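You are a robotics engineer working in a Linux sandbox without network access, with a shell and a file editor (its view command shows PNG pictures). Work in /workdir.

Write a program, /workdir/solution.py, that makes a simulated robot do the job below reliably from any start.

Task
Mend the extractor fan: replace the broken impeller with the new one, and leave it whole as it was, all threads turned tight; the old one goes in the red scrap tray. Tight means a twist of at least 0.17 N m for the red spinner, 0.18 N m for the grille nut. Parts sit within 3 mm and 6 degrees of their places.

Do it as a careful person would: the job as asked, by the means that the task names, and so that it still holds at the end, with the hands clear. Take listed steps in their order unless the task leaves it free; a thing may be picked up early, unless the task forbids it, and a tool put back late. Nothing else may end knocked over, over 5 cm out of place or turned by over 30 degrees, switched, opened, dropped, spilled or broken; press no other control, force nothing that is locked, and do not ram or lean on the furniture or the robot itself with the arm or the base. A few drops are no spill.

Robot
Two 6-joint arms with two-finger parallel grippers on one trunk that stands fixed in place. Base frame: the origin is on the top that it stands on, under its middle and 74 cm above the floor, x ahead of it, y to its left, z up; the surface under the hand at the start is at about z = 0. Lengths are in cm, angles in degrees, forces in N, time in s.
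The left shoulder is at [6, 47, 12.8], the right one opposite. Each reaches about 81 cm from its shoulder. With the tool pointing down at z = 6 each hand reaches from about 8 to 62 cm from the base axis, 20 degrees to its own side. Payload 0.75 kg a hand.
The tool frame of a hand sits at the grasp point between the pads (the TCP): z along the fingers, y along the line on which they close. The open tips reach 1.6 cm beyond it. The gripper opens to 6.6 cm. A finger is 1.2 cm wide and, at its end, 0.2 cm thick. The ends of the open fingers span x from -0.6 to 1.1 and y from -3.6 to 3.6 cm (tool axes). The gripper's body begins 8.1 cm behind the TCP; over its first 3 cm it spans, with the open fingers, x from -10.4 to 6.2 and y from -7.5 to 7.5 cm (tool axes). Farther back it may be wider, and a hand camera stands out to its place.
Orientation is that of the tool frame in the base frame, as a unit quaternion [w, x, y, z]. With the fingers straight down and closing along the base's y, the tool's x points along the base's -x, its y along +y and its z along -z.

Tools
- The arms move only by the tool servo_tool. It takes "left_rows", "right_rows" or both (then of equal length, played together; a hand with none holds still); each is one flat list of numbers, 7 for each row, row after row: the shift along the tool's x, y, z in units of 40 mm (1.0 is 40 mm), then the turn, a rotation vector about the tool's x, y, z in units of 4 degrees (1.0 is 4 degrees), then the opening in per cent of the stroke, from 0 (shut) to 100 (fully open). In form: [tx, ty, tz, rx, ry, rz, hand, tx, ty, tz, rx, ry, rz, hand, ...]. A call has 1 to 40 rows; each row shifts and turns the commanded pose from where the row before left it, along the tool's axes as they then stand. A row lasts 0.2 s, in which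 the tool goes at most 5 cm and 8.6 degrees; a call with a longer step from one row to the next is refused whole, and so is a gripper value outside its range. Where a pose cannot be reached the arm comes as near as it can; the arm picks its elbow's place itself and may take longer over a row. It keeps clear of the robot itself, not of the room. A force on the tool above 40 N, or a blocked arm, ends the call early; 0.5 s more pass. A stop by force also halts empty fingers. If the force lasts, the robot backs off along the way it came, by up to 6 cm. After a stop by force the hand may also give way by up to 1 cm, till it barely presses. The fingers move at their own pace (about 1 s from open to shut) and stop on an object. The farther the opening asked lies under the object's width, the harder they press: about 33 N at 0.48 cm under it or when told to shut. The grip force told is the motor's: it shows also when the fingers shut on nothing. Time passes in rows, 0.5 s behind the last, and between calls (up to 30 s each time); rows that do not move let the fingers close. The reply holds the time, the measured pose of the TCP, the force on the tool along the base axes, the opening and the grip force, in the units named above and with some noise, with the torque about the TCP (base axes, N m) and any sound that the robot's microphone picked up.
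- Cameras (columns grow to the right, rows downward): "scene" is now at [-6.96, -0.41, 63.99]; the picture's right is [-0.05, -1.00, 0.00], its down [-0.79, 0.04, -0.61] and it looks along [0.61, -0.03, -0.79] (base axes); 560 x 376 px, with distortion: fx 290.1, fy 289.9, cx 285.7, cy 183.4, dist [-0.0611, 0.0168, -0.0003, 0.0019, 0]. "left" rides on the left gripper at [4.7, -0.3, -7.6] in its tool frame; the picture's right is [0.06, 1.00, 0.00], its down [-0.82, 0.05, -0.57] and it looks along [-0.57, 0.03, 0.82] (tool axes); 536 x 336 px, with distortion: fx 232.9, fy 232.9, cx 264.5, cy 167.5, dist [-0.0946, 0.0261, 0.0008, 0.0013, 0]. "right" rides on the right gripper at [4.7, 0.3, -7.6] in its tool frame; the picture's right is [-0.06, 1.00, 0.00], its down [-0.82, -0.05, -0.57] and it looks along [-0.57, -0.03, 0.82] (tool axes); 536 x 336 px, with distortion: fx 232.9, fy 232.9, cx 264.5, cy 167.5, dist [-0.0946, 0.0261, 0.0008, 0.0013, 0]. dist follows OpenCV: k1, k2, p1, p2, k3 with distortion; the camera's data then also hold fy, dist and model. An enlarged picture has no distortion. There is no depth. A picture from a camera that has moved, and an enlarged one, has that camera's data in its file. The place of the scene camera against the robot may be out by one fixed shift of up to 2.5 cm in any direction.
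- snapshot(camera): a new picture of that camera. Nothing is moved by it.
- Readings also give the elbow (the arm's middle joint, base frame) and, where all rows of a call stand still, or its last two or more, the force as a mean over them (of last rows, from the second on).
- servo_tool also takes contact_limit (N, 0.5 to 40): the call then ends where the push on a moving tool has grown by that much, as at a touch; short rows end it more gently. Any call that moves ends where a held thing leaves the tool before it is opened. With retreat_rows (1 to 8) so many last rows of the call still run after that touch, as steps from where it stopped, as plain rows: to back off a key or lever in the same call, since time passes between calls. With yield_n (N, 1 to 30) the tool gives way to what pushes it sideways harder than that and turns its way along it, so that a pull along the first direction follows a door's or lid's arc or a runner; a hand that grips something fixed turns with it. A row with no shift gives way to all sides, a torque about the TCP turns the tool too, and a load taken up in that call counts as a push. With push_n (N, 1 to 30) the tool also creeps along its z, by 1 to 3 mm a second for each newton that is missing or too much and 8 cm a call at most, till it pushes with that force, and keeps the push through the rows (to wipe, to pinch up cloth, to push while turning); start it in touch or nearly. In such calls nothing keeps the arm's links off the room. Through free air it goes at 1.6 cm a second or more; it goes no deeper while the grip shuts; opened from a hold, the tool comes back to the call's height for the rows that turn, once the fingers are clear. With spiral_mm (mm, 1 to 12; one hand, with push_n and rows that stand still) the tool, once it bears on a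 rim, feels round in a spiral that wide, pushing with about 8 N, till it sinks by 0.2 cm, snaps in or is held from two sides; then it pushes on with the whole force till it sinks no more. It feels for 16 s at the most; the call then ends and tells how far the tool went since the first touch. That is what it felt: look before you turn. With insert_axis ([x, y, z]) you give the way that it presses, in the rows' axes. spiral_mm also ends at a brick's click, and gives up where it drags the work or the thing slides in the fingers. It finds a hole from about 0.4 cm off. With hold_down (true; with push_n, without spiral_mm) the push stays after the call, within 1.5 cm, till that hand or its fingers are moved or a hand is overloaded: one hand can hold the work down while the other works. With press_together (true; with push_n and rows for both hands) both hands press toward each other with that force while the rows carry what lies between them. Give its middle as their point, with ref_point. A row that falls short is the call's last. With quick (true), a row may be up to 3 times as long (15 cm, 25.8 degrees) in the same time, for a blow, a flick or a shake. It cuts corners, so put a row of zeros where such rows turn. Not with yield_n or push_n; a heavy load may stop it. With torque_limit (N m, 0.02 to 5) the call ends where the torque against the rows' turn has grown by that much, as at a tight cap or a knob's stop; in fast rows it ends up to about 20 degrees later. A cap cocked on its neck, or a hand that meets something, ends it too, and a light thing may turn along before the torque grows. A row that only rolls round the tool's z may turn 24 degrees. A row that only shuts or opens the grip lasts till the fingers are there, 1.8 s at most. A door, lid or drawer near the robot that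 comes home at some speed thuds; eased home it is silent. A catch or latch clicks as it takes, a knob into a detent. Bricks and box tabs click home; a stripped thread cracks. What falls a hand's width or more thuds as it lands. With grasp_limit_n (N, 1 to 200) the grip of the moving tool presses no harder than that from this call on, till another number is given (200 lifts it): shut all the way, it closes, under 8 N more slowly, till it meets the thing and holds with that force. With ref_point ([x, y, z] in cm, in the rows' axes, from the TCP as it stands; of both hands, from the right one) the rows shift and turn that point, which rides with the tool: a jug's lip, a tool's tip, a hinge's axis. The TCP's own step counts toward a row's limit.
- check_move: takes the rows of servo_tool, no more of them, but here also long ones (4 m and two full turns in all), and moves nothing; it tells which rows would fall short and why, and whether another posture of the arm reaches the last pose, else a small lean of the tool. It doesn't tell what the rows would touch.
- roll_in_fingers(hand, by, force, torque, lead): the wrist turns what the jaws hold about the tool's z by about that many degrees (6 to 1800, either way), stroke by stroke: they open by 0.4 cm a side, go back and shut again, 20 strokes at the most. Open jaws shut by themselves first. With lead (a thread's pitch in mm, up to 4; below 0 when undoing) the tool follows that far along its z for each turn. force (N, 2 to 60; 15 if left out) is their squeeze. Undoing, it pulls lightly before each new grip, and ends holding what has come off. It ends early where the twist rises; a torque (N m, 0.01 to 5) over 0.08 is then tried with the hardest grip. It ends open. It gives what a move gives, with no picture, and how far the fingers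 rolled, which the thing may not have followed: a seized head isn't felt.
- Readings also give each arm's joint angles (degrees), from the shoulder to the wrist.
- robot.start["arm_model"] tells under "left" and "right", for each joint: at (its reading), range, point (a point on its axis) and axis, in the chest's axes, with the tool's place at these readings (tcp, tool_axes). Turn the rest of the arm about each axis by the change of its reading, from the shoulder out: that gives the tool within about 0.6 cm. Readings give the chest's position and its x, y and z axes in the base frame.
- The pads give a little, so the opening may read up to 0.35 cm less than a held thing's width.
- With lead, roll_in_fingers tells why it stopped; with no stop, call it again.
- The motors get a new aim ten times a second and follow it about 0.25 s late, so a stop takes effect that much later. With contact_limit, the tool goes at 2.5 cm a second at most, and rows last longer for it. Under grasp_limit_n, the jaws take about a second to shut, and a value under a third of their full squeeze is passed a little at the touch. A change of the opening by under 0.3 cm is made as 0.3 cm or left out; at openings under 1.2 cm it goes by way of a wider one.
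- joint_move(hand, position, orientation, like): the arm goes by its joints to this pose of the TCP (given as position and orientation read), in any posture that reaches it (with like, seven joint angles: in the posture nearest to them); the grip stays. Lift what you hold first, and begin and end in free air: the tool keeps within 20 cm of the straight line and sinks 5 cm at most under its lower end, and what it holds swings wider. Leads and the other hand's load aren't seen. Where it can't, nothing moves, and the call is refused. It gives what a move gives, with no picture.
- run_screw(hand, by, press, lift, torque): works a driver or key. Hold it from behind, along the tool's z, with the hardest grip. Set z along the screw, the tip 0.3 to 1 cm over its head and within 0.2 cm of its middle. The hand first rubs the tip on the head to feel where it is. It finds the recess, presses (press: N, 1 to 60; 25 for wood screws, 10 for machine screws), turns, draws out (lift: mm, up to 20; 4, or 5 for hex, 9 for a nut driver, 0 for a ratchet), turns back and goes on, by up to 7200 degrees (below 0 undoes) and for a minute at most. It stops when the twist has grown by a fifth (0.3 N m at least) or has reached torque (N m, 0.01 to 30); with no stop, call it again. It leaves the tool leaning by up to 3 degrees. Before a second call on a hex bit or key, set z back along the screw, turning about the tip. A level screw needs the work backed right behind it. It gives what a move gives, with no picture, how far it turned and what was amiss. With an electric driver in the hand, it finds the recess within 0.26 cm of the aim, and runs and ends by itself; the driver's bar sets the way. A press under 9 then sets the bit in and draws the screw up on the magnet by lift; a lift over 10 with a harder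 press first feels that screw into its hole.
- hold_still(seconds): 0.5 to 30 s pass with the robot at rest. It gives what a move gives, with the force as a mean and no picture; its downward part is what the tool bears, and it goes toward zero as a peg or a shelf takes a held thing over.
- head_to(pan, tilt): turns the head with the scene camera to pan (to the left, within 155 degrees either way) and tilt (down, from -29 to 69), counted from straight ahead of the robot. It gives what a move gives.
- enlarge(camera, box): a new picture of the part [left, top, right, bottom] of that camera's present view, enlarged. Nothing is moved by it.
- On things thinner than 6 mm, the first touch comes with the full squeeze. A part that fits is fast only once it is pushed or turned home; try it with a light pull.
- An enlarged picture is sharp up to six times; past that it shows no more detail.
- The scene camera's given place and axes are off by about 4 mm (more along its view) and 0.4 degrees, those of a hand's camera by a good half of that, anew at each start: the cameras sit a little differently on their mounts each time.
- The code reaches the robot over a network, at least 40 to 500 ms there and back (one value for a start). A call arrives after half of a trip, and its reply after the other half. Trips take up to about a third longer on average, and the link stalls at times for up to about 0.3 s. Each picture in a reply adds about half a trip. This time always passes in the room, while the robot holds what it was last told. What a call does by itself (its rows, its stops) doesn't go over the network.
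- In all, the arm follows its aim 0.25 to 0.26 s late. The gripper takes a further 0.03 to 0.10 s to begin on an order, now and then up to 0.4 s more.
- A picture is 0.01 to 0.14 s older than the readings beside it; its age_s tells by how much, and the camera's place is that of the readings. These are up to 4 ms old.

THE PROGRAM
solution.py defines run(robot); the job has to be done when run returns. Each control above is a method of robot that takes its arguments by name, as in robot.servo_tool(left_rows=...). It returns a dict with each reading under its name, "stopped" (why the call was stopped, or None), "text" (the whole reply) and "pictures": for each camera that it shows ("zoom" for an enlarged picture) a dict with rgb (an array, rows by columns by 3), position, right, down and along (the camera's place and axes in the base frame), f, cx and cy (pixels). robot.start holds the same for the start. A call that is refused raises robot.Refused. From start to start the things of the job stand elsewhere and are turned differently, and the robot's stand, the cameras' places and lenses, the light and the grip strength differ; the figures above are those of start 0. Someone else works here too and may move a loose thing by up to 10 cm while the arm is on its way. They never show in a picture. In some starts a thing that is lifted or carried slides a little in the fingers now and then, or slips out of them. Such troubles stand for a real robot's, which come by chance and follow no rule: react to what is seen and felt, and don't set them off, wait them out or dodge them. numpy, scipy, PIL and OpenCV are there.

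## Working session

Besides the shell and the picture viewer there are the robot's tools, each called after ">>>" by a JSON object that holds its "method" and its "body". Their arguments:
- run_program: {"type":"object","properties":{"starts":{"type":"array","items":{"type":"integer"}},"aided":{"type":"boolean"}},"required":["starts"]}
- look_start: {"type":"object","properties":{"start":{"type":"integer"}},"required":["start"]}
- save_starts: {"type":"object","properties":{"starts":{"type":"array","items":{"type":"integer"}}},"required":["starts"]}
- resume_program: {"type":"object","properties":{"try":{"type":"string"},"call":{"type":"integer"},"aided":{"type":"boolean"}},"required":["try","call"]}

Start 0 reads:
clock: 0.0
left_position: [33.56, 10.99, 25.39]
left_orientation: [-0.007, 0.003, 1.0, 0.009]
left_wrist_force: [1.3, 0.5, 0.1]
left_moment: [0.01, 0.03, -0.01]
left_finger_gap: 6.59
left_gripper_force: 0.1
left_joint angles: [52.5, 21.6, 0.0, 55.1, 0.1, 104.6, 52.2]
left_elbow: [16.11, 33.79, 38.5]
right_position: [30.21, -18.37, 25.52]
right_orientation: [-0.006, -0.003, 1.0, -0.008]
right_wrist_force: [-0.4, -0.3, 0.1]
right_moment: [0.01, 0.01, -0.01]
right_finger_gap: 6.59
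right_gripper_force: 0.0
right_joint angles: [49.8, 4.0, 0.0, 79.9, 0.0, 97.2, 49.4]
right_elbow: [11.21, -40.89, 42.29]
chest position: [0.0, 0.0, 12.81]
chest axes: [[1.0, 0.0, 0.0], [0.0, 1.0, 0.0], [0.0, 0.0, 1.0]]
head pan, tilt: [-2.6, 52.6]
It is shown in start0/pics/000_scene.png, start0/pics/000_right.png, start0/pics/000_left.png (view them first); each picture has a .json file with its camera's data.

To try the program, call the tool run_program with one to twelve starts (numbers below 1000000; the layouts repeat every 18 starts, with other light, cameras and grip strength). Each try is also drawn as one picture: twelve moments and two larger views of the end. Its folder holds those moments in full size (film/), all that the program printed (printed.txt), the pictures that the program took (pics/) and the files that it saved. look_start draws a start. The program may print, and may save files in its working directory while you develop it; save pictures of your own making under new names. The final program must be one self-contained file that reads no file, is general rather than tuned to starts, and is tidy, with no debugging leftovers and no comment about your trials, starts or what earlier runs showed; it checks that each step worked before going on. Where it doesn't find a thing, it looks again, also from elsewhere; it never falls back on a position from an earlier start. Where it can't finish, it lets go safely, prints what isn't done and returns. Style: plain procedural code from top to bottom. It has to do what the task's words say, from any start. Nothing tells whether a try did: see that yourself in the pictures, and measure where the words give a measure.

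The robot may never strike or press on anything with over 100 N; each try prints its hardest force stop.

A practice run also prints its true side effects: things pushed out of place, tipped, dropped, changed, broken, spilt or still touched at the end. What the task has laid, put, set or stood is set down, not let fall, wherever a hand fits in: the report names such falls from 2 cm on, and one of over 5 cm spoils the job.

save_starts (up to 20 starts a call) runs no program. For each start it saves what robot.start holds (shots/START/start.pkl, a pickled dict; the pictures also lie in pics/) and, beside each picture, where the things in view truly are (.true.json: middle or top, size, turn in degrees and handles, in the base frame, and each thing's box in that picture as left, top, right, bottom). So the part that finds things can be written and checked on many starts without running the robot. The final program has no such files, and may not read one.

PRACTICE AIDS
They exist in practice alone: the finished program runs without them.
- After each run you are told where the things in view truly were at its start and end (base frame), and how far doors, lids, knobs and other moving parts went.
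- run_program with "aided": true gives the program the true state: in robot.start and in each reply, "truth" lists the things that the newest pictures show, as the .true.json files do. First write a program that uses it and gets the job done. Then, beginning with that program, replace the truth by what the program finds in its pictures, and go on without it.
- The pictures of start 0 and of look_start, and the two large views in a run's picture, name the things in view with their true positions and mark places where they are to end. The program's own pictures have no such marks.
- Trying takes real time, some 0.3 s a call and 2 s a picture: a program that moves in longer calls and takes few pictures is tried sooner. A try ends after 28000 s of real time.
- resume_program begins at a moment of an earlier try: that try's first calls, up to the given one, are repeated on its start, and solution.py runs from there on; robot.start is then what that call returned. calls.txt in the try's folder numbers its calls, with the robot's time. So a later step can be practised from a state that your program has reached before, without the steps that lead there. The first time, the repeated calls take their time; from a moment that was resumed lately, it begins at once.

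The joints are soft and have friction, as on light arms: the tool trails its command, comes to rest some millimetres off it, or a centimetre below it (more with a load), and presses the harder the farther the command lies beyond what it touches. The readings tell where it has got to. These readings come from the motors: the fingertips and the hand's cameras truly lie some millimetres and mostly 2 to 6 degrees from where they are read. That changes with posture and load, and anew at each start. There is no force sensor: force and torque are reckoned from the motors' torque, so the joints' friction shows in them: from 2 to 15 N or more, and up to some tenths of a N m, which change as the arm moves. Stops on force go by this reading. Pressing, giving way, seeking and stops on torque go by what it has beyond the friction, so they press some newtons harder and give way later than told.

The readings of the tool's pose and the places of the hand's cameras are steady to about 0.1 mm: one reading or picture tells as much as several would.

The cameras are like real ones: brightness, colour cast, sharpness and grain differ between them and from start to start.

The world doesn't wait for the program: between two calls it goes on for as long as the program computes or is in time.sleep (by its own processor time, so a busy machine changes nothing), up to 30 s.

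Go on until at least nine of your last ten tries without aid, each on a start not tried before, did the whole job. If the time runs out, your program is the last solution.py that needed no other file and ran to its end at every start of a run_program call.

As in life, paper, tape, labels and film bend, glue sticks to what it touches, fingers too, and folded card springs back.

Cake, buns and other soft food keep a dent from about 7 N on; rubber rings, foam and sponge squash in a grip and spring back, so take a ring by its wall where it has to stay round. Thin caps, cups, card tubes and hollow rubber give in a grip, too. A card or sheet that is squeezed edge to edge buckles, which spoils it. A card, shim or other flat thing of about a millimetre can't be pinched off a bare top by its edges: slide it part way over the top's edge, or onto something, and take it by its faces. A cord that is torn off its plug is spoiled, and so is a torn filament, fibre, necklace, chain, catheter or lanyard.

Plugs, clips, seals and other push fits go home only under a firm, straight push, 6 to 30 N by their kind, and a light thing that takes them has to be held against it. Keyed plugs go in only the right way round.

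```bash
cd /workdir; ls -laR . | head -50; cat start0/pics/*.json; nproc; free -g; python3 -c "import cv2, scipy, numpy; print(cv2.__version__, scipy.__version__, numpy.__version__)"
```

```text
.:
total 16
drwxr-xr-x  4 agent agent 4096 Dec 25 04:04 .
drwxr-xr-x 22 root  root  4096 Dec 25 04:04 ..
drwxr-xr-x  2 agent agent 4096 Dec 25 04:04 pics
drwxr-xr-x  3 agent agent 4096 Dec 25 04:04 start0

./pics:
total 8
drwxr-xr-x 2 agent agent 4096 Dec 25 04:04 .
drwxr-xr-x 4 agent agent 4096 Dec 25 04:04 ..

./start0:
total 12
drwxr-xr-x 3 agent agent 4096 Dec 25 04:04 .
drwxr-xr-x 4 agent agent 4096 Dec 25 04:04 ..
drwxr-xr-x 2 agent agent 4096 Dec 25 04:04 pics

./start0/pics:
total 856
drwxr-xr-x 2 agent agent   4096 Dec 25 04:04 .
drwxr-xr-x 3 agent agent   4096 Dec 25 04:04 ..
-rw-r--r-- 1 agent agent    273 Jan  1  1970 000_left.json
-rw-r--r-- 1 agent agent 277642 Jan  1  1970 000_left.png
-rw-r--r-- 1 agent agent    274 Jan  1  1970 000_right.json
-rw-r--r-- 1 agent agent 251659 Jan  1  1970 000_right.png
-rw-r--r-- 1 agent agent    273 Jan  1  1970 000_scene.json
-rw-r--r-- 1 agent agent 321411 Jan  1  1970 000_scene.png
{"position": [29.01, 10.56, 33.01], "right": [-0.0546, 0.9983, 0.0186], "down": [0.8242, 0.0346, 0.5652], "along": [0.5636, 0.0462, -0.8248], "f": 232.9, "cx": 264.5, "cy": 167.5, "fy": 232.9, "dist": [-0.0946, 0.0261, 0.0008, 0.0013, 0], "model": "radial", "age_s": 0.096}{"position": [25.6, -17.98, 33.19], "right": [0.055, 0.9984, -0.0149], "down": [0.8231, -0.0369, 0.5668], "along": [0.5653, -0.0434, -0.8237], "f": 232.9, "cx": 264.5, "cy": 167.5, "fy": 232.9, "dist": [-0.0946, 0.0261, 0.0008, 0.0013, 0], "model": "radial", "age_s": 0.097}{"position": [-6.96, -0.41, 63.99], "right": [-0.0454, -0.999, 0.0], "down": [-0.7934, 0.0361, -0.6076], "along":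 [0.607, -0.0276, -0.7943], "f": 290.1, "cx": 285.7, "cy": 183.4, "fy": 289.9, "dist": [-0.0611, 0.0168, -0.0003, 0.0019, 0], "model": "radial", "age_s": 0.099}2
               total        used        free      shared  buff/cache   available
Mem:               3           0           3           0           0           3
Swap:              0           0           0
4.12.0 1.16.1 2.3.5
```

View /workdir/start0/pics/000_scene.png

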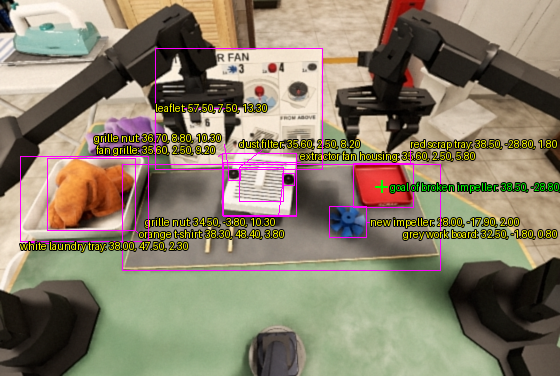

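View /workdir/start0/pics/000_right.png

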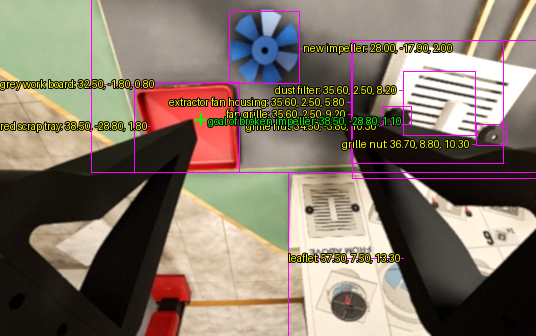

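View /workdir/start0/pics/000_left.png

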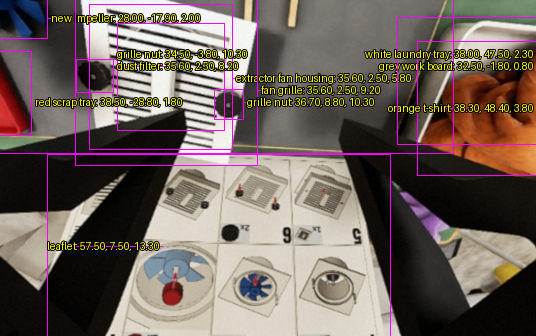

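>>> {"method": "save_starts", "body": {"starts": [0,1,2,3,4,5,6,7,8,9,10,11,12,13,14,15,16,17]}}

```text
shots/0: start.pkl, pics/000_scene.true.json, pics/000_right.true.json, pics/000_left.true.json
shots/1: start.pkl, pics/000_scene.true.json, pics/000_right.true.json, pics/000_left.true.json
shots/2: start.pkl, pics/000_scene.true.json, pics/000_right.true.json, pics/000_left.true.json
shots/3: start.pkl, pics/000_scene.true.json, pics/000_right.true.json, pics/000_left.true.json
shots/4: start.pkl, pics/000_scene.true.json, pics/000_right.true.json, pics/000_left.true.json
shots/5: start.pkl, pics/000_scene.true.json, pics/000_right.true.json, pics/000_left.true.json
shots/6: start.pkl, pics/000_scene.true.json, pics/000_right.true.json, pics/000_left.true.json
shots/7: start.pkl, pics/000_scene.true.json, pics/000_right.true.json, pics/000_left.true.json
shots/8: start.pkl, pics/000_scene.true.json, pics/000_right.true.json, pics/000_left.true.json
shots/9: start.pkl, pics/000_scene.true.json, pics/000_right.true.json, pics/000_left.true.json
shots/10: start.pkl, pics/000_scene.true.json, pics/000_right.true.json, pics/000_left.true.json
shots/11: start.pkl, pics/000_scene.true.json, pics/000_right.true.json, pics/000_left.true.json
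shots/12: start.pkl, pics/000_scene.true.json, pics/000_right.true.json, pics/000_left.true.json
shots/13: start.pkl, pics/000_scene.true.json, pics/000_right.true.json, pics/000_left.true.json
shots/14: start.pkl, pics/000_scene.true.json, pics/000_right.true.json, pics/000_left.true.json
shots/15: start.pkl, pics/000_scene.true.json, pics/000_right.true.json, pics/000_left.true.json
shots/16: start.pkl, pics/000_scene.true.json, pics/000_right.true.json, pics/000_left.true.json
shots/17: start.pkl, pics/000_scene.true.json, pics/000_right.true.json, pics/000_left.true.json
```

```bash
cd /workdir; ls -R shots/0; cat shots/0/pics/000_scene.true.json; echo; python3 -c "
import pickle
s=pickle.load(open('shots/0/start.pkl','rb'))
for k,v in s.items():
    if k=='pictures':
        for c,p in v.items(): print(c,{a:(b.shape if a=='rgb' else b) for a,b in p.items()})
    else: print(k,':',v)
"
```

```text
shots/0:
pics
start.pkl

shots/0/pics:
000_left.json
000_left.png
000_left.true.json
000_right.json
000_right.png
000_right.true.json
000_scene.json
000_scene.png
000_scene.true.json
{"time_s": 0.0, "things": [{"name": "extractor fan housing", "centre": [35.6, 2.5, 5.8], "size": [15.0, 15.0, 10.1], "yaw": -100.0, "tilt": 0, "foot_top_z": [0.7, 10.8], "box": [223, 162, 296, 216]}, {"name": "new impeller", "centre": [28.0, -17.9, 2.0], "size": [8.7, 8.6, 2.6], "yaw": -90.0, "tilt": 0, "foot_top_z": [0.7, 3.3], "box": [329, 206, 366, 237]}, {"name": "dust filter", "centre": [35.6, 2.5, 8.2], "size": [11.0, 11.0, 1.9], "yaw": -100.0, "tilt": 0, "foot_top_z": [7.2, 9.1], "box": [239, 167, 283, 201]}, {"name": "fan grille", "centre": [35.6, 2.5, 9.2], "size": [15.0, 15.0, 4.0], "yaw": -100.0, "tilt": 0, "foot_top_z": [7.2, 11.2], "box": [222, 153, 296, 215]}, {"name": "grille nut",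 "centre": [36.7, 8.8, 10.3], "size": [2.6, 2.6, 1.4], "yaw": -100.0, "tilt": 0, "foot_top_z": [9.6, 11.0], "box": [228, 169, 240, 180]}, {"name": "grille nut", "centre": [34.5, -3.8, 10.3], "size": [2.6, 2.6, 1.4], "yaw": -100.0, "tilt": 0, "foot_top_z": [9.6, 11.0], "box": [282, 173, 294, 185]}, {"name": "red scrap tray", "top": [38.5, -28.8, 1.1], "size": [12.4, 12.4], "yaw": -90.0}, {"name": "red scrap tray", "centre": [38.5, -28.8, 1.8], "size": [13.0, 13.0, 2.2], "yaw": -90.0, "tilt": 0, "foot_top_z": [0.7, 2.9], "box": [353, 163, 413, 207]}, {"name": "grey work board", "centre": [32.5, -1.8, 0.8], "size": [72.0, 28.0, 1.5], "yaw": -90.0, "tilt": 0, "foot_top_z": [0.0, 1.5], "box": [122, 164, 440, 270]}, {"name": "leaflet", "centre": [57.5, 7.5, 13.3], "size": [42.0, 19.3, 26.5], "yaw": -90.0, "tilt": 0, "foot_top_z": [0.0, 26.5], "box": [155, 48, 322, 169]}, {"name": "orange t-shirt", "centre": [38.3, 48.4, 3.8], "corners": [[48.8, 46.8, 0.6], [36.5, 58.1, 0.8], [28.0, 51.2, 0.6], [41.6, 37.0, 1.0]], "top_z": 12.3, "own_corners": [[32.3, 47.9, 0.5], [36.7, 48.2, 0.5], [41.5, 38.3, 0.5], [33.8, 55.9, 0.7]], "lies_open": 0.21, "neck": [47.1, 47.3, 0.5], "box": [47, 158, 135, 230]}, {"name": "white laundry tray", "centre": [38.0, 47.5, 2.3], "size": [24.5, 22.5, 4.5], "yaw": -90.0, "tilt": 0, "foot_top_z": [0.0, 4.5], "box": [20, 156, 148, 241]}]}
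stopped : None
text : clock: 0.0
left_position: [33.56, 10.99, 25.39]
left_orientation: [-0.007, 0.003, 1.0, 0.009]
left_wrist_force: [1.3, 0.5, 0.1]
left_moment: [0.01, 0.03, -0.01]
left_finger_gap: 6.59
left_gripper_force: 0.1
left_joint angles: [52.5, 21.6, 0.0, 55.1, 0.1, 104.6, 52.2]
left_elbow: [16.11, 33.79, 38.5]
right_position: [30.21, -18.37, 25.52]
right_orientation: [-0.006, -0.003, 1.0, -0.008]
right_wrist_force: [-0.4, -0.3, 0.1]
right_moment: [0.01, 0.01, -0.01]
right_finger_gap: 6.59
right_gripper_force: 0.0
right_joint angles: [49.8, 4.0, 0.0, 79.9, 0.0, 97.2, 49.4]
right_elbow: [11.21, -40.89, 42.29]
chest position: [0.0, 0.0, 12.81]
chest axes: [[1.0, 0.0, 0.0], [0.0, 1.0, 0.0], [0.0, 0.0, 1.0]]
head pan, tilt: [-2.6, 52.6]
clock : 0.0
left_position : [33.56, 10.99, 25.39]
left_orientation : [-0.007, 0.003, 1.0, 0.009]
left_wrist_force : [1.3, 0.5, 0.1]
left_moment : [0.01, 0.03, -0.01]
left_finger_gap : 6.59
left_gripper_force : 0.1
left_joint angles : [52.5, 21.6, 0.0, 55.1, 0.1, 104.6, 52.2]
left_elbow : [16.11, 33.79, 38.5]
right_position : [30.21, -18.37, 25.52]
right_orientation : [-0.006, -0.003, 1.0, -0.008]
right_wrist_force : [-0.4, -0.3, 0.1]
right_moment : [0.01, 0.01, -0.01]
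right_finger_gap : 6.59
right_gripper_force : 0.0
right_joint angles : [49.8, 4.0, 0.0, 79.9, 0.0, 97.2, 49.4]
right_elbow : [11.21, -40.89, 42.29]
chest position : [0.0, 0.0, 12.81]
chest axes : [[1.0, 0.0, 0.0], [0.0, 1.0, 0.0], [0.0, 0.0, 1.0]]
head pan, tilt : [-2.6, 52.6]
scene {'position': array([-6.96, -0.41, 63.99]), 'right': array([-0.0454, -0.999 ,  0.    ]), 'down': array([-0.7934,  0.0361, -0.6076]), 'along': array([ 0.607 , -0.0276, -0.7943]), 'f': 290.1, 'cx': 285.7, 'cy': 183.4, 'fy': 289.9, 'dist': array([-0.0611,  0.0168, -0.0003,  0.0019,  0.    ]), 'model': 'radial', 'age_s': 0.099, 'rgb': (376, 560, 3)}
right {'position': array([ 25.6 , -17.98,  33.19]), 'right': array([ 0.055 ,  0.9984, -0.0149]), 'down': array([ 0.8231, -0.0369,  0.5668]), 'along': array([ 0.5653, -0.0434, -0.8237]), 'f': 232.9, 'cx': 264.5, 'cy': 167.5, 'fy': 232.9, 'dist': array([-0.0946,  0.0261,  0.0008,  0.0013,  0.    ]), 'model': 'radial', 'age_s': 0.097, 'rgb': (336, 536, 3)}
left {'position': array([29.01, 10.56, 33.01]), 'right': array([-0.0546,  0.9983,  0.0186]), 'down': array([0.8242, 0.0346, 0.5652]), 'along': array([ 0.5636,  0.0462, -0.8248]), 'f': 232.9, 'cx': 264.5, 'cy': 167.5, 'fy': 232.9, 'dist': array([-0.0946,  0.0261,  0.0008,  0.0013,  0.    ]), 'model': 'radial', 'age_s': 0.096, 'rgb': (336, 536, 3)}
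arm_model : {'left': {'at': [52.51, 21.63, 0.0, 55.13, 0.12, 104.56, 52.21], 'range': [[-175.0, 175.0], [-104.0, 70.0], [0.0, 0.0], [2.0, 178.0], [-175.0, 175.0], [-105.0, 126.0], [-175.0, 175.0]], 'point': [[6.0, 47.0, -4.8], [6.0, 47.0, 0.0], [6.0, 47.0, 0.0], [16.1, 33.84, 25.7], [27.95, 18.39, 30.28], [33.87, 10.67, 32.57], [33.71, 10.84, 22.1]], 'axis': [[0.0, 0.0, -1.0], [0.7934, 0.6087, 0.0], [0.0, 0.0, 0.0], [0.7934, 0.6087, 0.0], [-0.5925, 0.7723, -0.2291], [0.7937, 0.6083, -0.002], [0.0155, -0.017, 0.9997]], 'slides': [False, False, False, False, False, False, False], 'tcp': [33.57, 11.0, 12.6], 'tool_axes': [[-0.9999, 0.0048, 0.0148], [0.0051, 0.9998, 0.0169], [-0.0147, 0.017, -0.9997]]}, 'right': {'at': [49.77, 4.02, 0.0, 79.88, 0.03, 97.25, 49.43], 'range': [[-175.0, 175.0], [-104.0, 70.0], [0.0, 0.0], [2.0, 178.0], [-175.0, 175.0], [-105.0, 126.0], [-175.0, 175.0]], 'point': [[6.0, -47.0, -4.8], [6.0, -47.0, 0.0], [6.0, -47.0, 0.0], [11.19, -40.86, 29.51], [24.04, -25.67, 31.64], [30.46, -18.08, 32.7], [30.32, -18.24, 22.23]], 'axis': [[0.0, 0.0, 1.0], [-0.7635, 0.6458, 0.0], [0.0, 0.0, 0.0], [-0.7635, 0.6458, 0.0], [0.6422, 0.7592, 0.1062], [-0.7635, 0.6458, 0.0005], [-0.0133, -0.015, -0.9998]], 'slides': [False, False, False, False, False, False, False], 'tcp': [30.2, -18.38, 12.73], 'tool_axes': [[-0.9999, -0.0051, 0.0126], [-0.0053, 0.9999, -0.015], [-0.0125, -0.015, -0.9998]]}}
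```

```bash
cd /workdir; mkdir -p tmp; python3 -c "
from PIL import Image
for k in range(2):
    W=Image.new('RGB',(560*3,376*3))
    for i in range(9):
        W.paste(Image.open(f'shots/{k*9+i}/pics/000_scene.png'),((i%3)*560,(i//3)*376))
    W.save(f'tmp/scenes{k}.png')
"
```

```text
(no output)
```

View /workdir/tmp/scenes0.png

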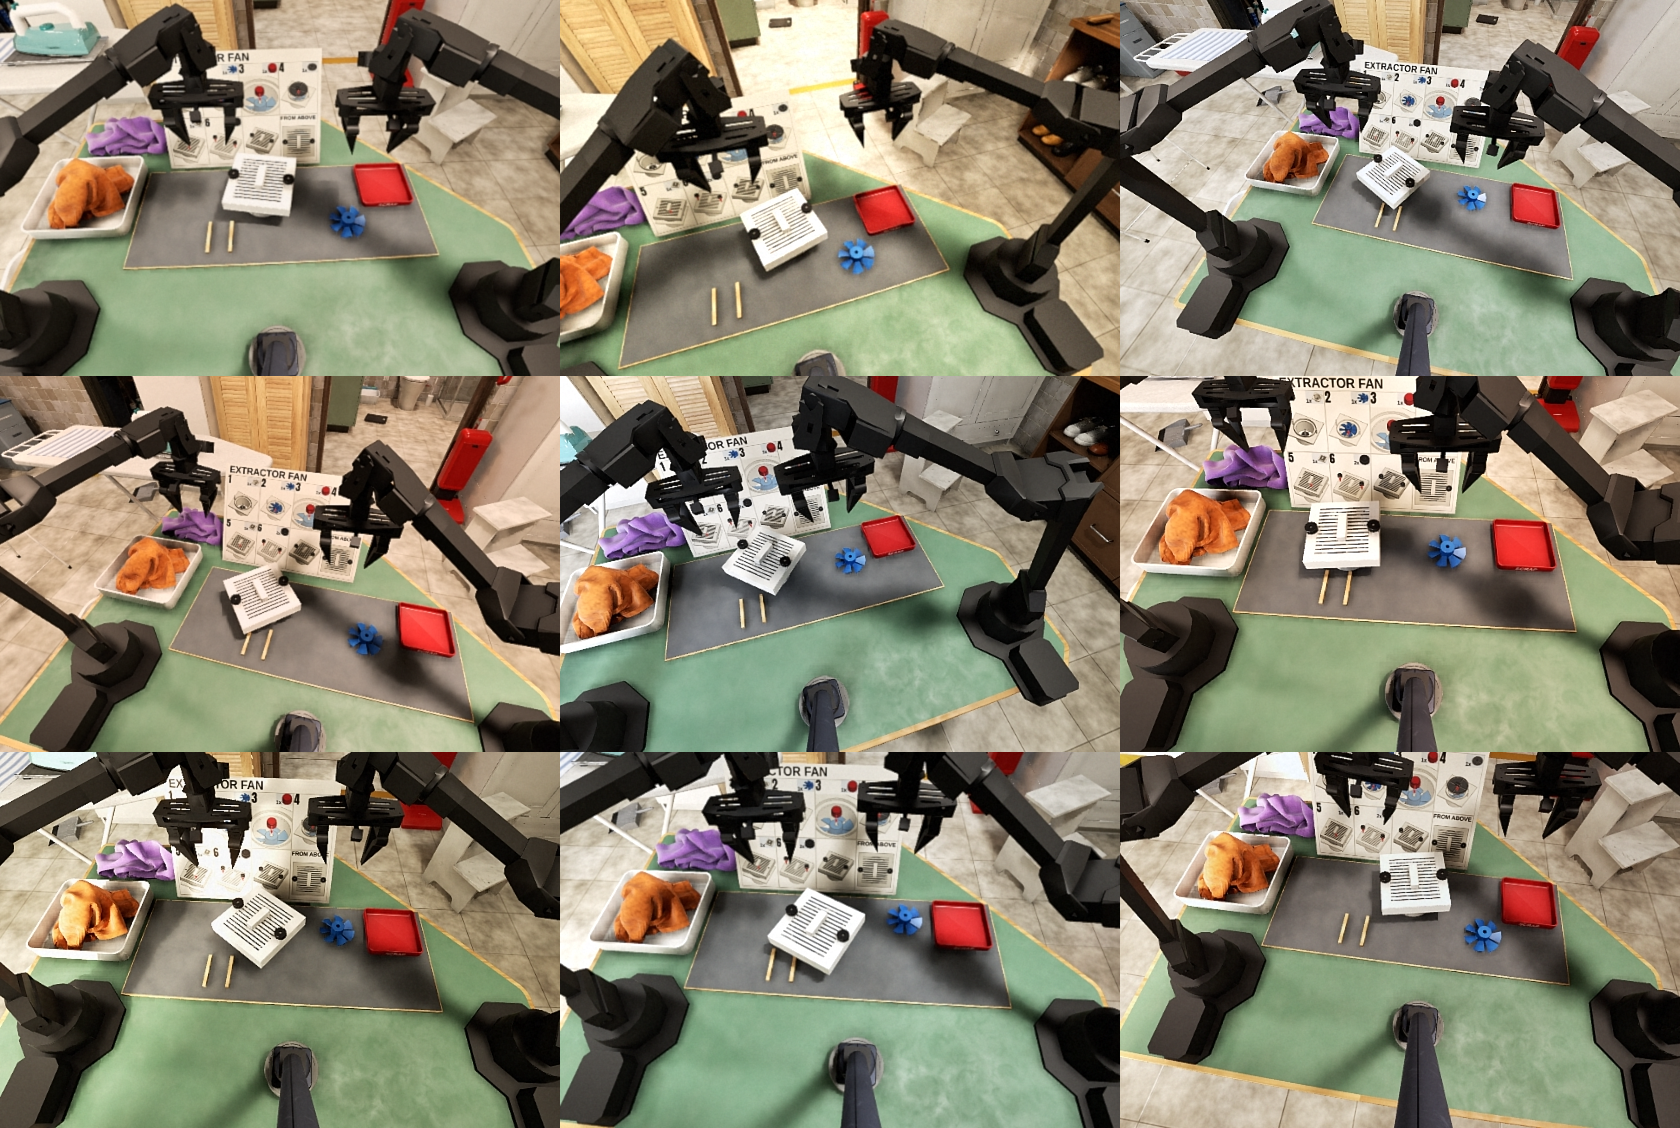

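View /workdir/tmp/scenes1.png

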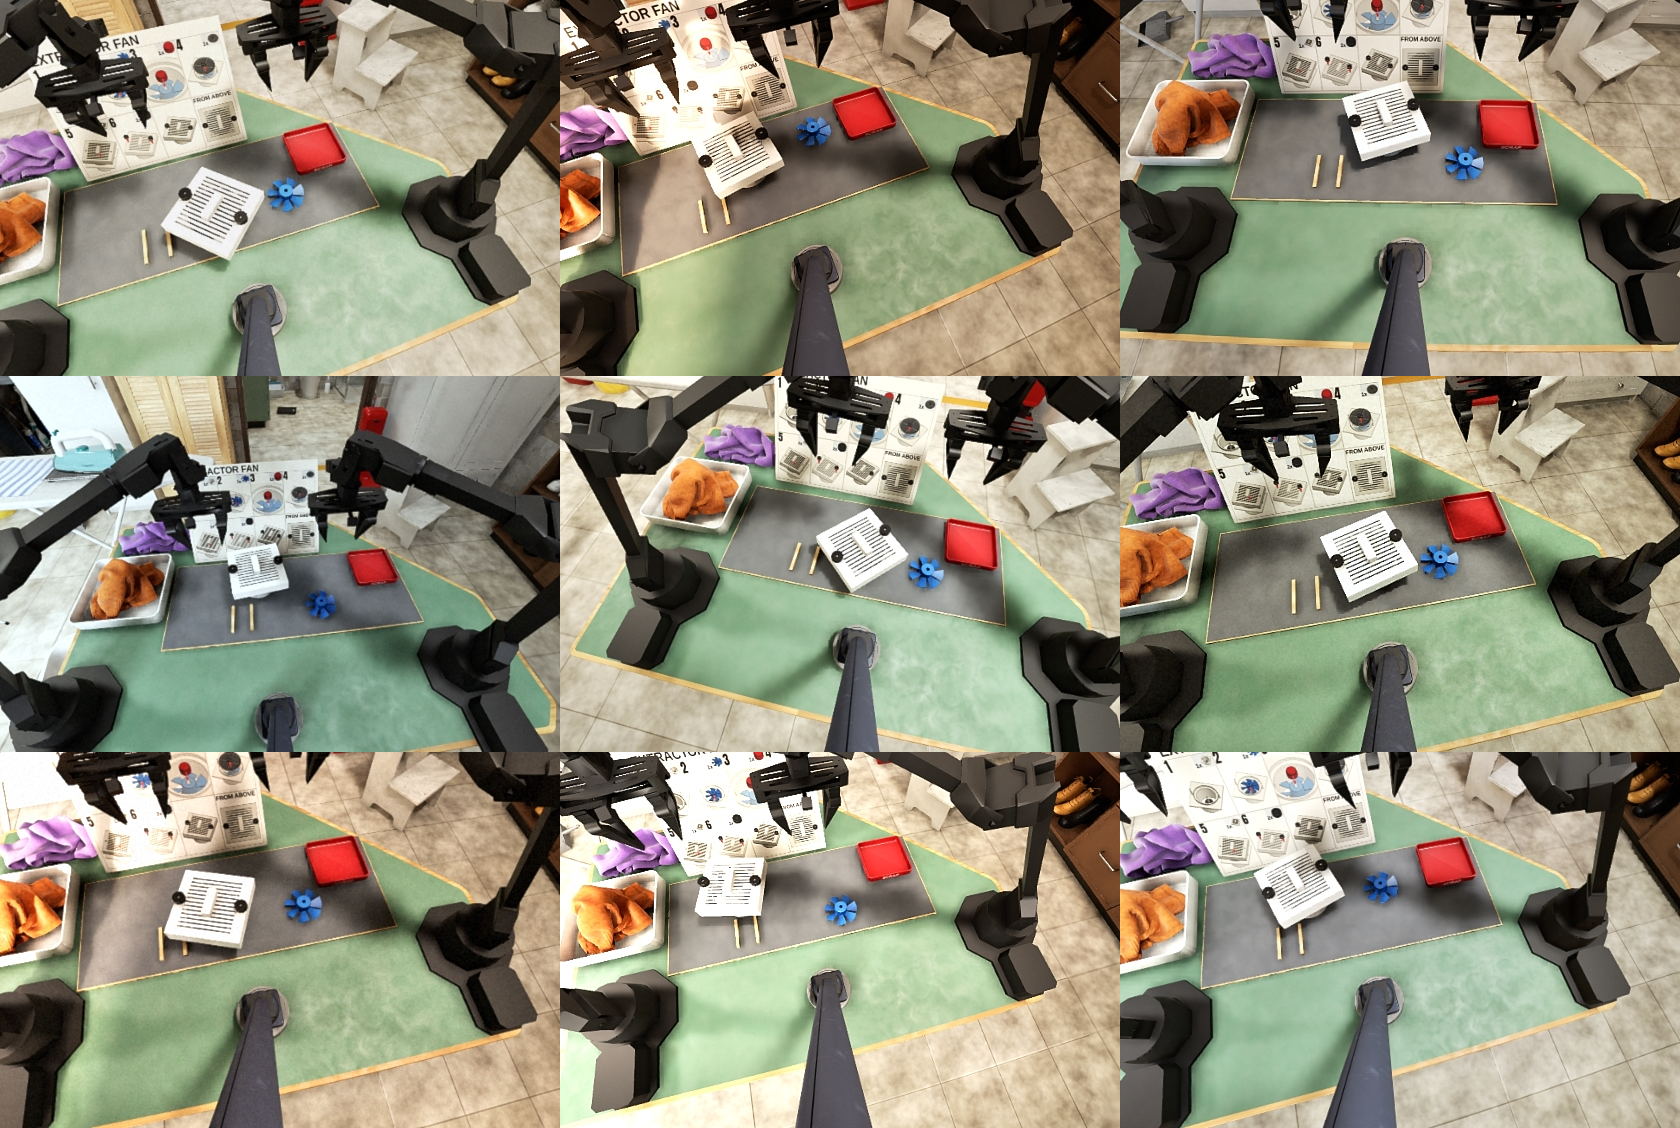

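```bash
cd /workdir; python3 -c "
import json,pickle
for i in range(18):
    t=json.load(open(f'shots/{i}/pics/000_scene.true.json'))['things']
    s=pickle.load(open(f'shots/{i}/start.pkl','rb'))
    print(i, s['left_position'], s['right_position'], s['pictures']['scene']['position'])
    for o in t:
        if 'centre' in o and any(k in o['name'] for k in ['housing','impeller','scrap','board','leaflet','nut','filter']): print('   ',o['name'],o['centre'],o.get('size'),o.get('yaw'))
    print('    others', [(o['name'],o.get('centre')) for o in t if not any(k in o['name'] for k in ['housing','impeller','scrap','board','leaflet','nut','filter','grille'])])
" | cut -c1-220 | head -100
```

```text
0 [33.56, 10.99, 25.39] [30.21, -18.37, 25.52] [-6.96 -0.41 63.99]
    extractor fan housing [35.6, 2.5, 5.8] [15.0, 15.0, 10.1] -100.0
    new impeller [28.0, -17.9, 2.0] [8.7, 8.6, 2.6] -90.0
    dust filter [35.6, 2.5, 8.2] [11.0, 11.0, 1.9] -100.0
    grille nut [36.7, 8.8, 10.3] [2.6, 2.6, 1.4] -100.0
    grille nut [34.5, -3.8, 10.3] [2.6, 2.6, 1.4] -100.0
    red scrap tray [38.5, -28.8, 1.8] [13.0, 13.0, 2.2] -90.0
    grey work board [32.5, -1.8, 0.8] [72.0, 28.0, 1.5] -90.0
    leaflet [57.5, 7.5, 13.3] [42.0, 19.3, 26.5] -90.0
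    others [('orange t-shirt', [38.3, 48.4, 3.8]), ('white laundry tray', [38.0, 47.5, 2.3])]
1 [28.16, 6.52, 29.54] [34.86, -23.04, 25.53] [-6.92 -2.83 64.56]
    extractor fan housing [31.0, 0.3, 5.8] [15.0, 15.0, 10.1] -75.0
    new impeller [22.1, -14.7, 2.0] [8.7, 8.6, 2.6] -91.0
    dust filter [31.0, 0.3, 8.2] [11.0, 11.0, 1.9] -75.0
    grille nut [29.4, 6.4, 10.3] [2.6, 2.6, 1.4] -75.0
    grille nut [32.7, -5.9, 10.3] [2.6, 2.6, 1.4] -75.0
    red scrap tray [32.5, -25.8, 1.8] [13.0, 13.0, 2.2] -91.0
    grey work board [26.8, 1.3, 0.8] [72.0, 28.0, 1.5] -91.0
    leaflet [52.5, 12.5, 13.3] [42.0, 19.3, 26.5] -90.0
    others []
2 [28.86, 20.51, 30.23] [27.16, -9.39, 27.61] [-7.35  1.6  63.71]
    extractor fan housing [33.9, 12.1, 5.8] [15.0, 15.0, 10.1] -123.0
    new impeller [34.8, -11.7, 2.0] [8.7, 8.6, 2.6] 126.0
    dust filter [33.9, 12.1, 8.2] [11.0, 11.0, 1.9] -123.0
    grille nut [37.4, 17.5, 10.3] [2.6, 2.6, 1.4] -123.0
    grille nut [30.5, 6.7, 10.3] [2.6, 2.6, 1.4] -123.0
    grey work board [30.4, -3.1, 0.8] [72.0, 28.0, 1.5] -92.0
    red scrap tray [35.2, -30.3, 1.8] [13.0, 13.0, 2.2] -92.0
    leaflet [57.4, 7.1, 13.3] [42.0, 19.3, 26.5] -90.0
    others [('orange t-shirt', [38.3, 48.4, 3.8]), ('white laundry tray', [38.0, 47.5, 2.3])]
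3 [36.89, 33.58, 25.57] [28.66, -2.36, 25.36] [-6.67  2.08 64.62]
    extractor fan housing [27.8, 15.5, 5.8] [15.0, 15.0, 10.1] -52.0
    new impeller [25.0, -12.3, 2.0] [8.7, 8.6, 2.6] -87.0
    dust filter [27.8, 15.5, 8.2] [11.0, 11.0, 1.9] -52.0
    grille nut [23.8, 20.5, 10.3] [2.6, 2.6, 1.4] -52.0
    grille nut [31.8, 10.5, 10.3] [2.6, 2.6, 1.4] -52.0
    grey work board [25.2, -0.3, 0.8] [72.0, 28.0, 1.5] -91.0
    leaflet [52.5, 12.5, 13.3] [42.0, 19.3, 26.5] -90.0
    red scrap tray [30.8, -27.4, 1.8] [13.0, 13.0, 2.2] -91.0
    others [('orange t-shirt', [33.3, 53.4, 3.8]), ('white laundry tray', [33.0, 52.5, 2.3]), ('purple towel', [54.9, 48.8, 2.2])]
4 [33.17, 12.18, 25.37] [26.95, -10.09, 29.15] [-7.7  -2.42 63.54]
    extractor fan housing [35.6, 6.5, 5.8] [15.0, 15.0, 10.1] -131.0
    new impeller [33.4, -15.5, 2.0] [8.7, 8.6, 2.6] 99.0
    dust filter [35.6, 6.5, 8.2] [11.0, 11.0, 1.9] -131.0
    grille nut [39.7, 11.3, 10.3] [2.6, 2.6, 1.4] -131.0
    grille nut [31.4, 1.6, 10.3] [2.6, 2.6, 1.4] -131.0
    grey work board [32.5, -1.8, 0.8] [72.0, 28.0, 1.5] -90.0
    leaflet [57.5, 7.5, 13.3] [42.0, 19.3, 26.5] -90.0
    red scrap tray [38.5, -28.8, 1.8] [13.0, 13.0, 2.2] -90.0
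    others [('orange t-shirt', [38.3, 48.4, 3.8]), ('white laundry tray', [38.0, 47.5, 2.3])]
5 [36.79, 28.75, 25.51] [28.67, -2.51, 25.33] [-7.92  0.46 62.99]
    extractor fan housing [29.9, 16.2, 5.8] [15.0, 15.0, 10.1] -84.0
    new impeller [31.0, -6.2, 2.0] [8.7, 8.6, 2.6] -148.0
    dust filter [29.9, 16.2, 8.2] [11.0, 11.0, 1.9] -84.0
    grille nut [29.2, 22.6, 10.3] [2.6, 2.6, 1.4] -84.0
    grille nut [30.5, 9.8, 10.3] [2.6, 2.6, 1.4] -84.0
    grey work board [27.5, 3.2, 0.8] [72.0, 28.0, 1.5] -90.0
    leaflet [52.5, 12.5, 13.3] [42.0, 19.3, 26.5] -90.0
    red scrap tray [33.5, -23.8, 1.8] [13.0, 13.0, 2.2] -90.0
    others [('orange t-shirt', [33.3, 53.4, 3.8]), ('white laundry tray', [33.0, 52.5, 2.3]), ('purple towel', [54.9, 48.8, 2.2])]
6 [31.49, 16.12, 25.5] [34.2, -8.28, 25.35] [-7.6   0.42 63.29]
    extractor fan housing [29.4, 8.7, 5.8] [15.0, 15.0, 10.1] -127.0
    new impeller [33.4, -10.2, 2.0] [8.7, 8.6, 2.6] -61.0
    dust filter [29.4, 8.7, 8.2] [11.0, 11.0, 1.9] -127.0
    grille nut [33.3, 13.8, 10.3] [2.6, 2.6, 1.4] -127.0
    grille nut [25.5, 3.6, 10.3] [2.6, 2.6, 1.4] -127.0
    leaflet [52.5, 12.5, 13.3] [42.0, 19.3, 26.5] -90.0
    grey work board [27.5, 3.2, 0.8] [72.0, 28.0, 1.5] -90.0
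    red scrap tray [33.5, -23.8, 1.8] [13.0, 13.0, 2.2] -90.0
    others [('orange t-shirt', [33.3, 53.4, 3.8]), ('white laundry tray', [33.0, 52.5, 2.3])]
7 [30.81, 17.4, 25.51] [34.72, -5.84, 25.34] [-7.82  0.5  63.08]
    extractor fan housing [26.4, 9.6, 5.8] [15.0, 15.0, 10.1] -116.0
    new impeller [34.4, -10.3, 2.0] [8.7, 8.6, 2.6] 156.0
    dust filter [26.4, 9.6, 8.2] [11.0, 11.0, 1.9] -116.0
    grille nut [29.2, 15.4, 10.3] [2.6, 2.6, 1.4] -116.0
    grille nut [23.5, 3.9, 10.3] [2.6, 2.6, 1.4] -116.0
    grey work board [27.5, 3.2, 0.8] [72.0, 28.0, 1.5] -90.0
    leaflet [52.5, 12.5, 13.3] [42.0, 19.3, 26.5] -90.0
    red scrap tray [33.5, -23.8, 1.8] [13.0, 13.0, 2.2] -90.0
    others [('orange t-shirt', [33.3, 53.4, 3.8]), ('white laundry tray', [33.0, 52.5, 2.3])]
8 [32.46, 13.96, 25.44] [32.42, -13.81, 25.47] [-8.7   0.97 62.36]
    extractor fan housing [31.1, 4.9, 5.8] [15.0, 15.0, 10.1] -78.0
    new impeller [23.0, -12.9, 2.0] [8.7, 8.6, 2.6] -90.0
    dust filter [31.1, 4.9, 8.2] [11.0, 11.0, 1.9] -78.0
    grille nut [29.8, 11.1, 10.3] [2.6, 2.6, 1.4] -78.0
    grille nut [32.4, -1.4, 10.3] [2.6, 2.6, 1.4] -78.0
    leaflet [52.5, 12.5, 13.3] [42.0, 19.3, 26.5] -90.0
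    red scrap tray [33.5, -23.8, 1.8] [13.0, 13.0, 2.2] -90.0
    grey work board [27.5, 3.2, 0.8] [72.0, 28.0, 1.5] -90.0
    others [('orange t-shirt', [33.3, 53.4, 3.8])]
9 [32.45, 14.01, 25.42] [31.33, -16.27, 27.87] [-8.29 -2.52 63.01]
    extractor fan housing [20.4, 3.3, 5.8] [15.0, 15.0, 10.1] -132.0
    new impeller [23.0, -12.9, 2.0] [8.7, 8.6, 2.6] -90.0
    dust filter [20.4, 3.3, 8.2] [11.0, 11.0, 1.9] -132.0
    grille nut [24.8, 8.0, 10.3] [2.6, 2.6, 1.4] -132.0
    grille nut [16.1, -1.4, 10.3] [2.6, 2.6, 1.4] -132.0
    leaflet [52.5, 12.5, 13.3] [42.0, 19.3, 26.5] -90.0
    grey work board [27.5, 3.2, 0.8] [72.0, 28.0, 1.5] -90.0
    red scrap tray [33.5, -23.8, 1.8] [13.0, 13.0, 2.2] -90.0
    others []
```

```bash
cd /workdir; cat > solution.py <<'EOF'
import numpy as np, pickle
from scipy.spatial.transform import Rotation as Rot
from PIL import Image

def pose(r, h):
    q = r[h + '_orientation']
    return np.array(r[h + '_position'], float), Rot.from_quat([q[1], q[2], q[3], q[0]]).as_matrix()

def rows_to(p0, R0, p1, R1, g, step=3.0, turn=6.0):
    rv = Rot.from_matrix(R0.T @ R1).as_rotvec()
    n = int(max(1, np.ceil(np.linalg.norm(p1 - p0) / step), np.ceil(np.degrees(np.linalg.norm(rv)) / turn)))
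    out = []
    R = R0
    for i in range(n):
        d = R.T @ (p1 - p0) / n
        out += list(d / 4) + list(np.degrees(rv) / n / 4) + [g]
        R = R @ Rot.from_rotvec(rv / n).as_matrix()
    return [float(v) for v in out]

DOWN = np.diag([-1.0, 1, -1])
def run(robot):
    r = robot.start
    print([m for m in dir(robot) if not m.startswith('_')])
    p, R = pose(r, 'left')
    r = robot.servo_tool(left_rows=rows_to(p, R, np.array([30., 36, 30]), DOWN, 100))
    print(r['text']); print(r.keys(), r['pictures'].keys())
    p, R = pose(r, 'right')
    r = robot.servo_tool(right_rows=rows_to(p, R, np.array([30., -30, 30]), DOWN, 100))
    print(r['text'])
    r = robot.snapshot(camera='scene')
    print(r['text']); print(r.keys())
    for box in ([150, 40, 330, 172], [155, 50, 240, 115], [235, 50, 325, 115], [160, 110, 245, 170], [235, 110, 325, 170], [215, 145, 305, 230], [320, 195, 375, 245], [190, 210, 250, 260]):
        r = robot.enlarge(camera='scene', box=box)
        print({k: (v.shape if k == 'rgb' else v) for k, v in r['pictures']['zoom'].items()})
    print(r['text'])
EOF
```

```text
(no output)
```

>>> {"method": "run_program", "body": {"starts": [0], "aided": true}}

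```text
start 0: the program ran to its end; ended at 7 s after 11 calls; force stops 0; side effects: none; picture: runs/002_start0/film.png
truly, at the start (base frame, cm): extractor fan housing middle [35.6, 2.5, 5.8], turned -100.0 degrees; new impeller middle [28.0, -17.9, 2.0], turned -90.0 degrees; dust filter middle [35.6, 2.5, 8.2], turned -100.0 degrees; fan grille middle [35.6, 2.5, 9.2], turned -100.0 degrees; grille nut middle [36.7, 8.8, 10.3], turned -100.0 degrees; grille nut middle [34.5, -3.8, 10.3], turned -100.0 degrees; red scrap tray top [38.5, -28.8, 1.1], turned -90.0 degrees; red scrap tray middle [38.5, -28.8, 1.8], turned -90.0 degrees; grey work board middle [32.5, -1.8, 0.8], turned -90.0 degrees; leaflet middle [57.5, 7.5, 13.3], turned -90.0 degrees; orange t-shirt middle [38.3, 48.4, 3.8], its own corners (two of the hem, then the upper outer ends) [[32.3, 47.9, 0.5], [36.7, 48.2, 0.5], [41.5, 38.3, 0.5], [33.8, 55.9, 0.7]], the middle of its top edge [47.1, 47.3, 0.5], 21% lying open; white laundry tray middle [38.0, 47.5, 2.3], turned -90.0 degrees
truly, at the end (base frame, cm): extractor fan housing middle [35.6, 2.5, 5.8], turned -100.0 degrees; new impeller middle [28.0, -17.9, 2.0], turned -90.0 degrees; dust filter middle [35.6, 2.5, 8.2], turned -100.0 degrees; fan grille middle [35.6, 2.5, 9.2], turned -100.0 degrees; grille nut middle [36.7, 8.8, 10.3], turned -100.0 degrees; grille nut middle [34.5, -3.8, 10.3], turned -100.0 degrees; red scrap tray top [38.5, -28.8, 1.1], turned -90.0 degrees; orange t-shirt middle [38.3, 48.4, 3.8], its own corners (two of the hem, then the upper outer ends) [[32.3, 47.9, 0.5], [36.7, 48.2, 0.5], [41.5, 38.3, 0.5], [33.8, 55.9, 0.7]], the middle of its top edge [47.1, 47.3, 0.5], 21%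 lying open; red scrap tray middle [38.5, -28.8, 1.8], turned -90.0 degrees; white laundry tray middle [38.0, 47.5, 2.3], turned -90.0 degrees; grey work board middle [32.5, -1.8, 0.8], turned -90.0 degrees; purple towel middle [59.9, 43.8, 2.2], its own corners [[62.3, 54.2, 0.3], [55.3, 40.5, 0.3], [57.7, 29.6, 0.3], [68.5, 52.3, 0.3]], 23% lying open; leaflet middle [57.5, 7.5, 13.3], turned -90.0 degrees
2, -0.08, -0.08]
right_finger_gap: 6.59
right_gripper_force: 0.1
right_joint angles: [35.3, -10.5, 0.0, 87.7, 0.1, 102.9, 35.4]
right_elbow: [6.31, -46.79, 43.4]
right joints allow a turn about the tool's z of: [140.0, -210.0]
chest position: [0.0, 0.0, 12.81]
chest axes: [[1.0, 0.0, 0.0], [0.0, 1.0, 0.0], [0.0, 0.0, 1.0]]
head pan, tilt: [-2.6, 52.6]
taken
dict_keys(['stopped', 'text', 'taken', 'truth', 'pictures'])
{'position': array([-6.96, -0.41, 63.99]), 'right': array([-0.0454, -0.999 ,  0.    ]), 'down': array([-0.7934,  0.0361, -0.6076]), 'along': array([ 0.607 , -0.0276, -0.7943]), 'f': 800.5, 'cx': 411.0, 'cy': 406.9, 'age_s': 0.118, 'rgb': (375, 560, 3)}
{'position': array([-6.96, -0.41, 63.99]), 'right': array([-0.0454, -0.999 ,  0.    ]), 'down': array([-0.7934,  0.0361, -0.6076]), 'along': array([ 0.607 , -0.0276, -0.7943]), 'f': 1600.9, 'cx': 777.5, 'cy': 755.1, 'age_s': 0.108, 'rgb': (375, 560, 3)}
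{'position': array([-6.96, -0.41, 63.99]), 'right': array([-0.0454, -0.999 ,  0.    ]), 'down': array([-0.7934,  0.0361, -0.6076]), 'along': array([ 0.607 , -0.0276, -0.7943]), 'f': 1630.1, 'cx': 313.5, 'cy': 761.1, 'age_s': 0.119, 'rgb': (375, 560, 3)}
{'position': array([-6.96, -0.41, 63.99]), 'right': array([-0.0454, -0.999 ,  0.    ]), 'down': array([-0.7934,  0.0361, -0.6076]), 'along': array([ 0.607 , -0.0276, -0.7943]), 'f': 1778.5, 'cx': 796.9, 'cy': 457.6, 'age_s': 0.115, 'rgb': (375, 560, 3)}
{'position': array([-6.96, -0.41, 63.99]), 'right': array([-0.0454, -0.999 ,  0.    ]), 'down': array([-0.7934,  0.0361, -0.6076]), 'along': array([ 0.607 , -0.0276, -0.7943]), 'f': 1794.9, 'cx': 315.8, 'cy': 457.7, 'age_s': 0.102, 'rgb': (375, 560, 3)}
{'position': array([-6.96, -0.41, 63.99]), 'right': array([-0.0454, -0.999 ,  0.    ]), 'down': array([-0.7934,  0.0361, -0.6076]), 'along': array([ 0.607 , -0.0276, -0.7943]), 'f': 1273.2, 'cx': 393.6, 'cy': 169.2, 'age_s': 0.122, 'rgb': (375, 560, 3)}
{'position': array([-6.96, -0.41, 63.99]), 'right': array([-0.0454, -0.999 ,  0.    ]), 'down': array([-0.7934,  0.0361, -0.6076]), 'along': array([ 0.607 , -0.0276, -0.7943]), 'f': 2155.7, 'cx': -181.6, 'cy': -86.2, 'age_s': 0.113, 'rgb': (375, 560, 3)}
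{'position': array([-6.96, -0.41, 63.99]), 'right': array([-0.0454, -0.999 ,  0.    ]), 'down': array([-0.7934,  0.0361, -0.6076]), 'along': array([ 0.607 , -0.0276, -0.7943]), 'f': 2137.2, 'cx': 768.9, 'cy': -196.5, 'age_s': 0.096, 'rgb': (375, 560, 3)}
7.37 times; it has an f, cx and cy of its own
```

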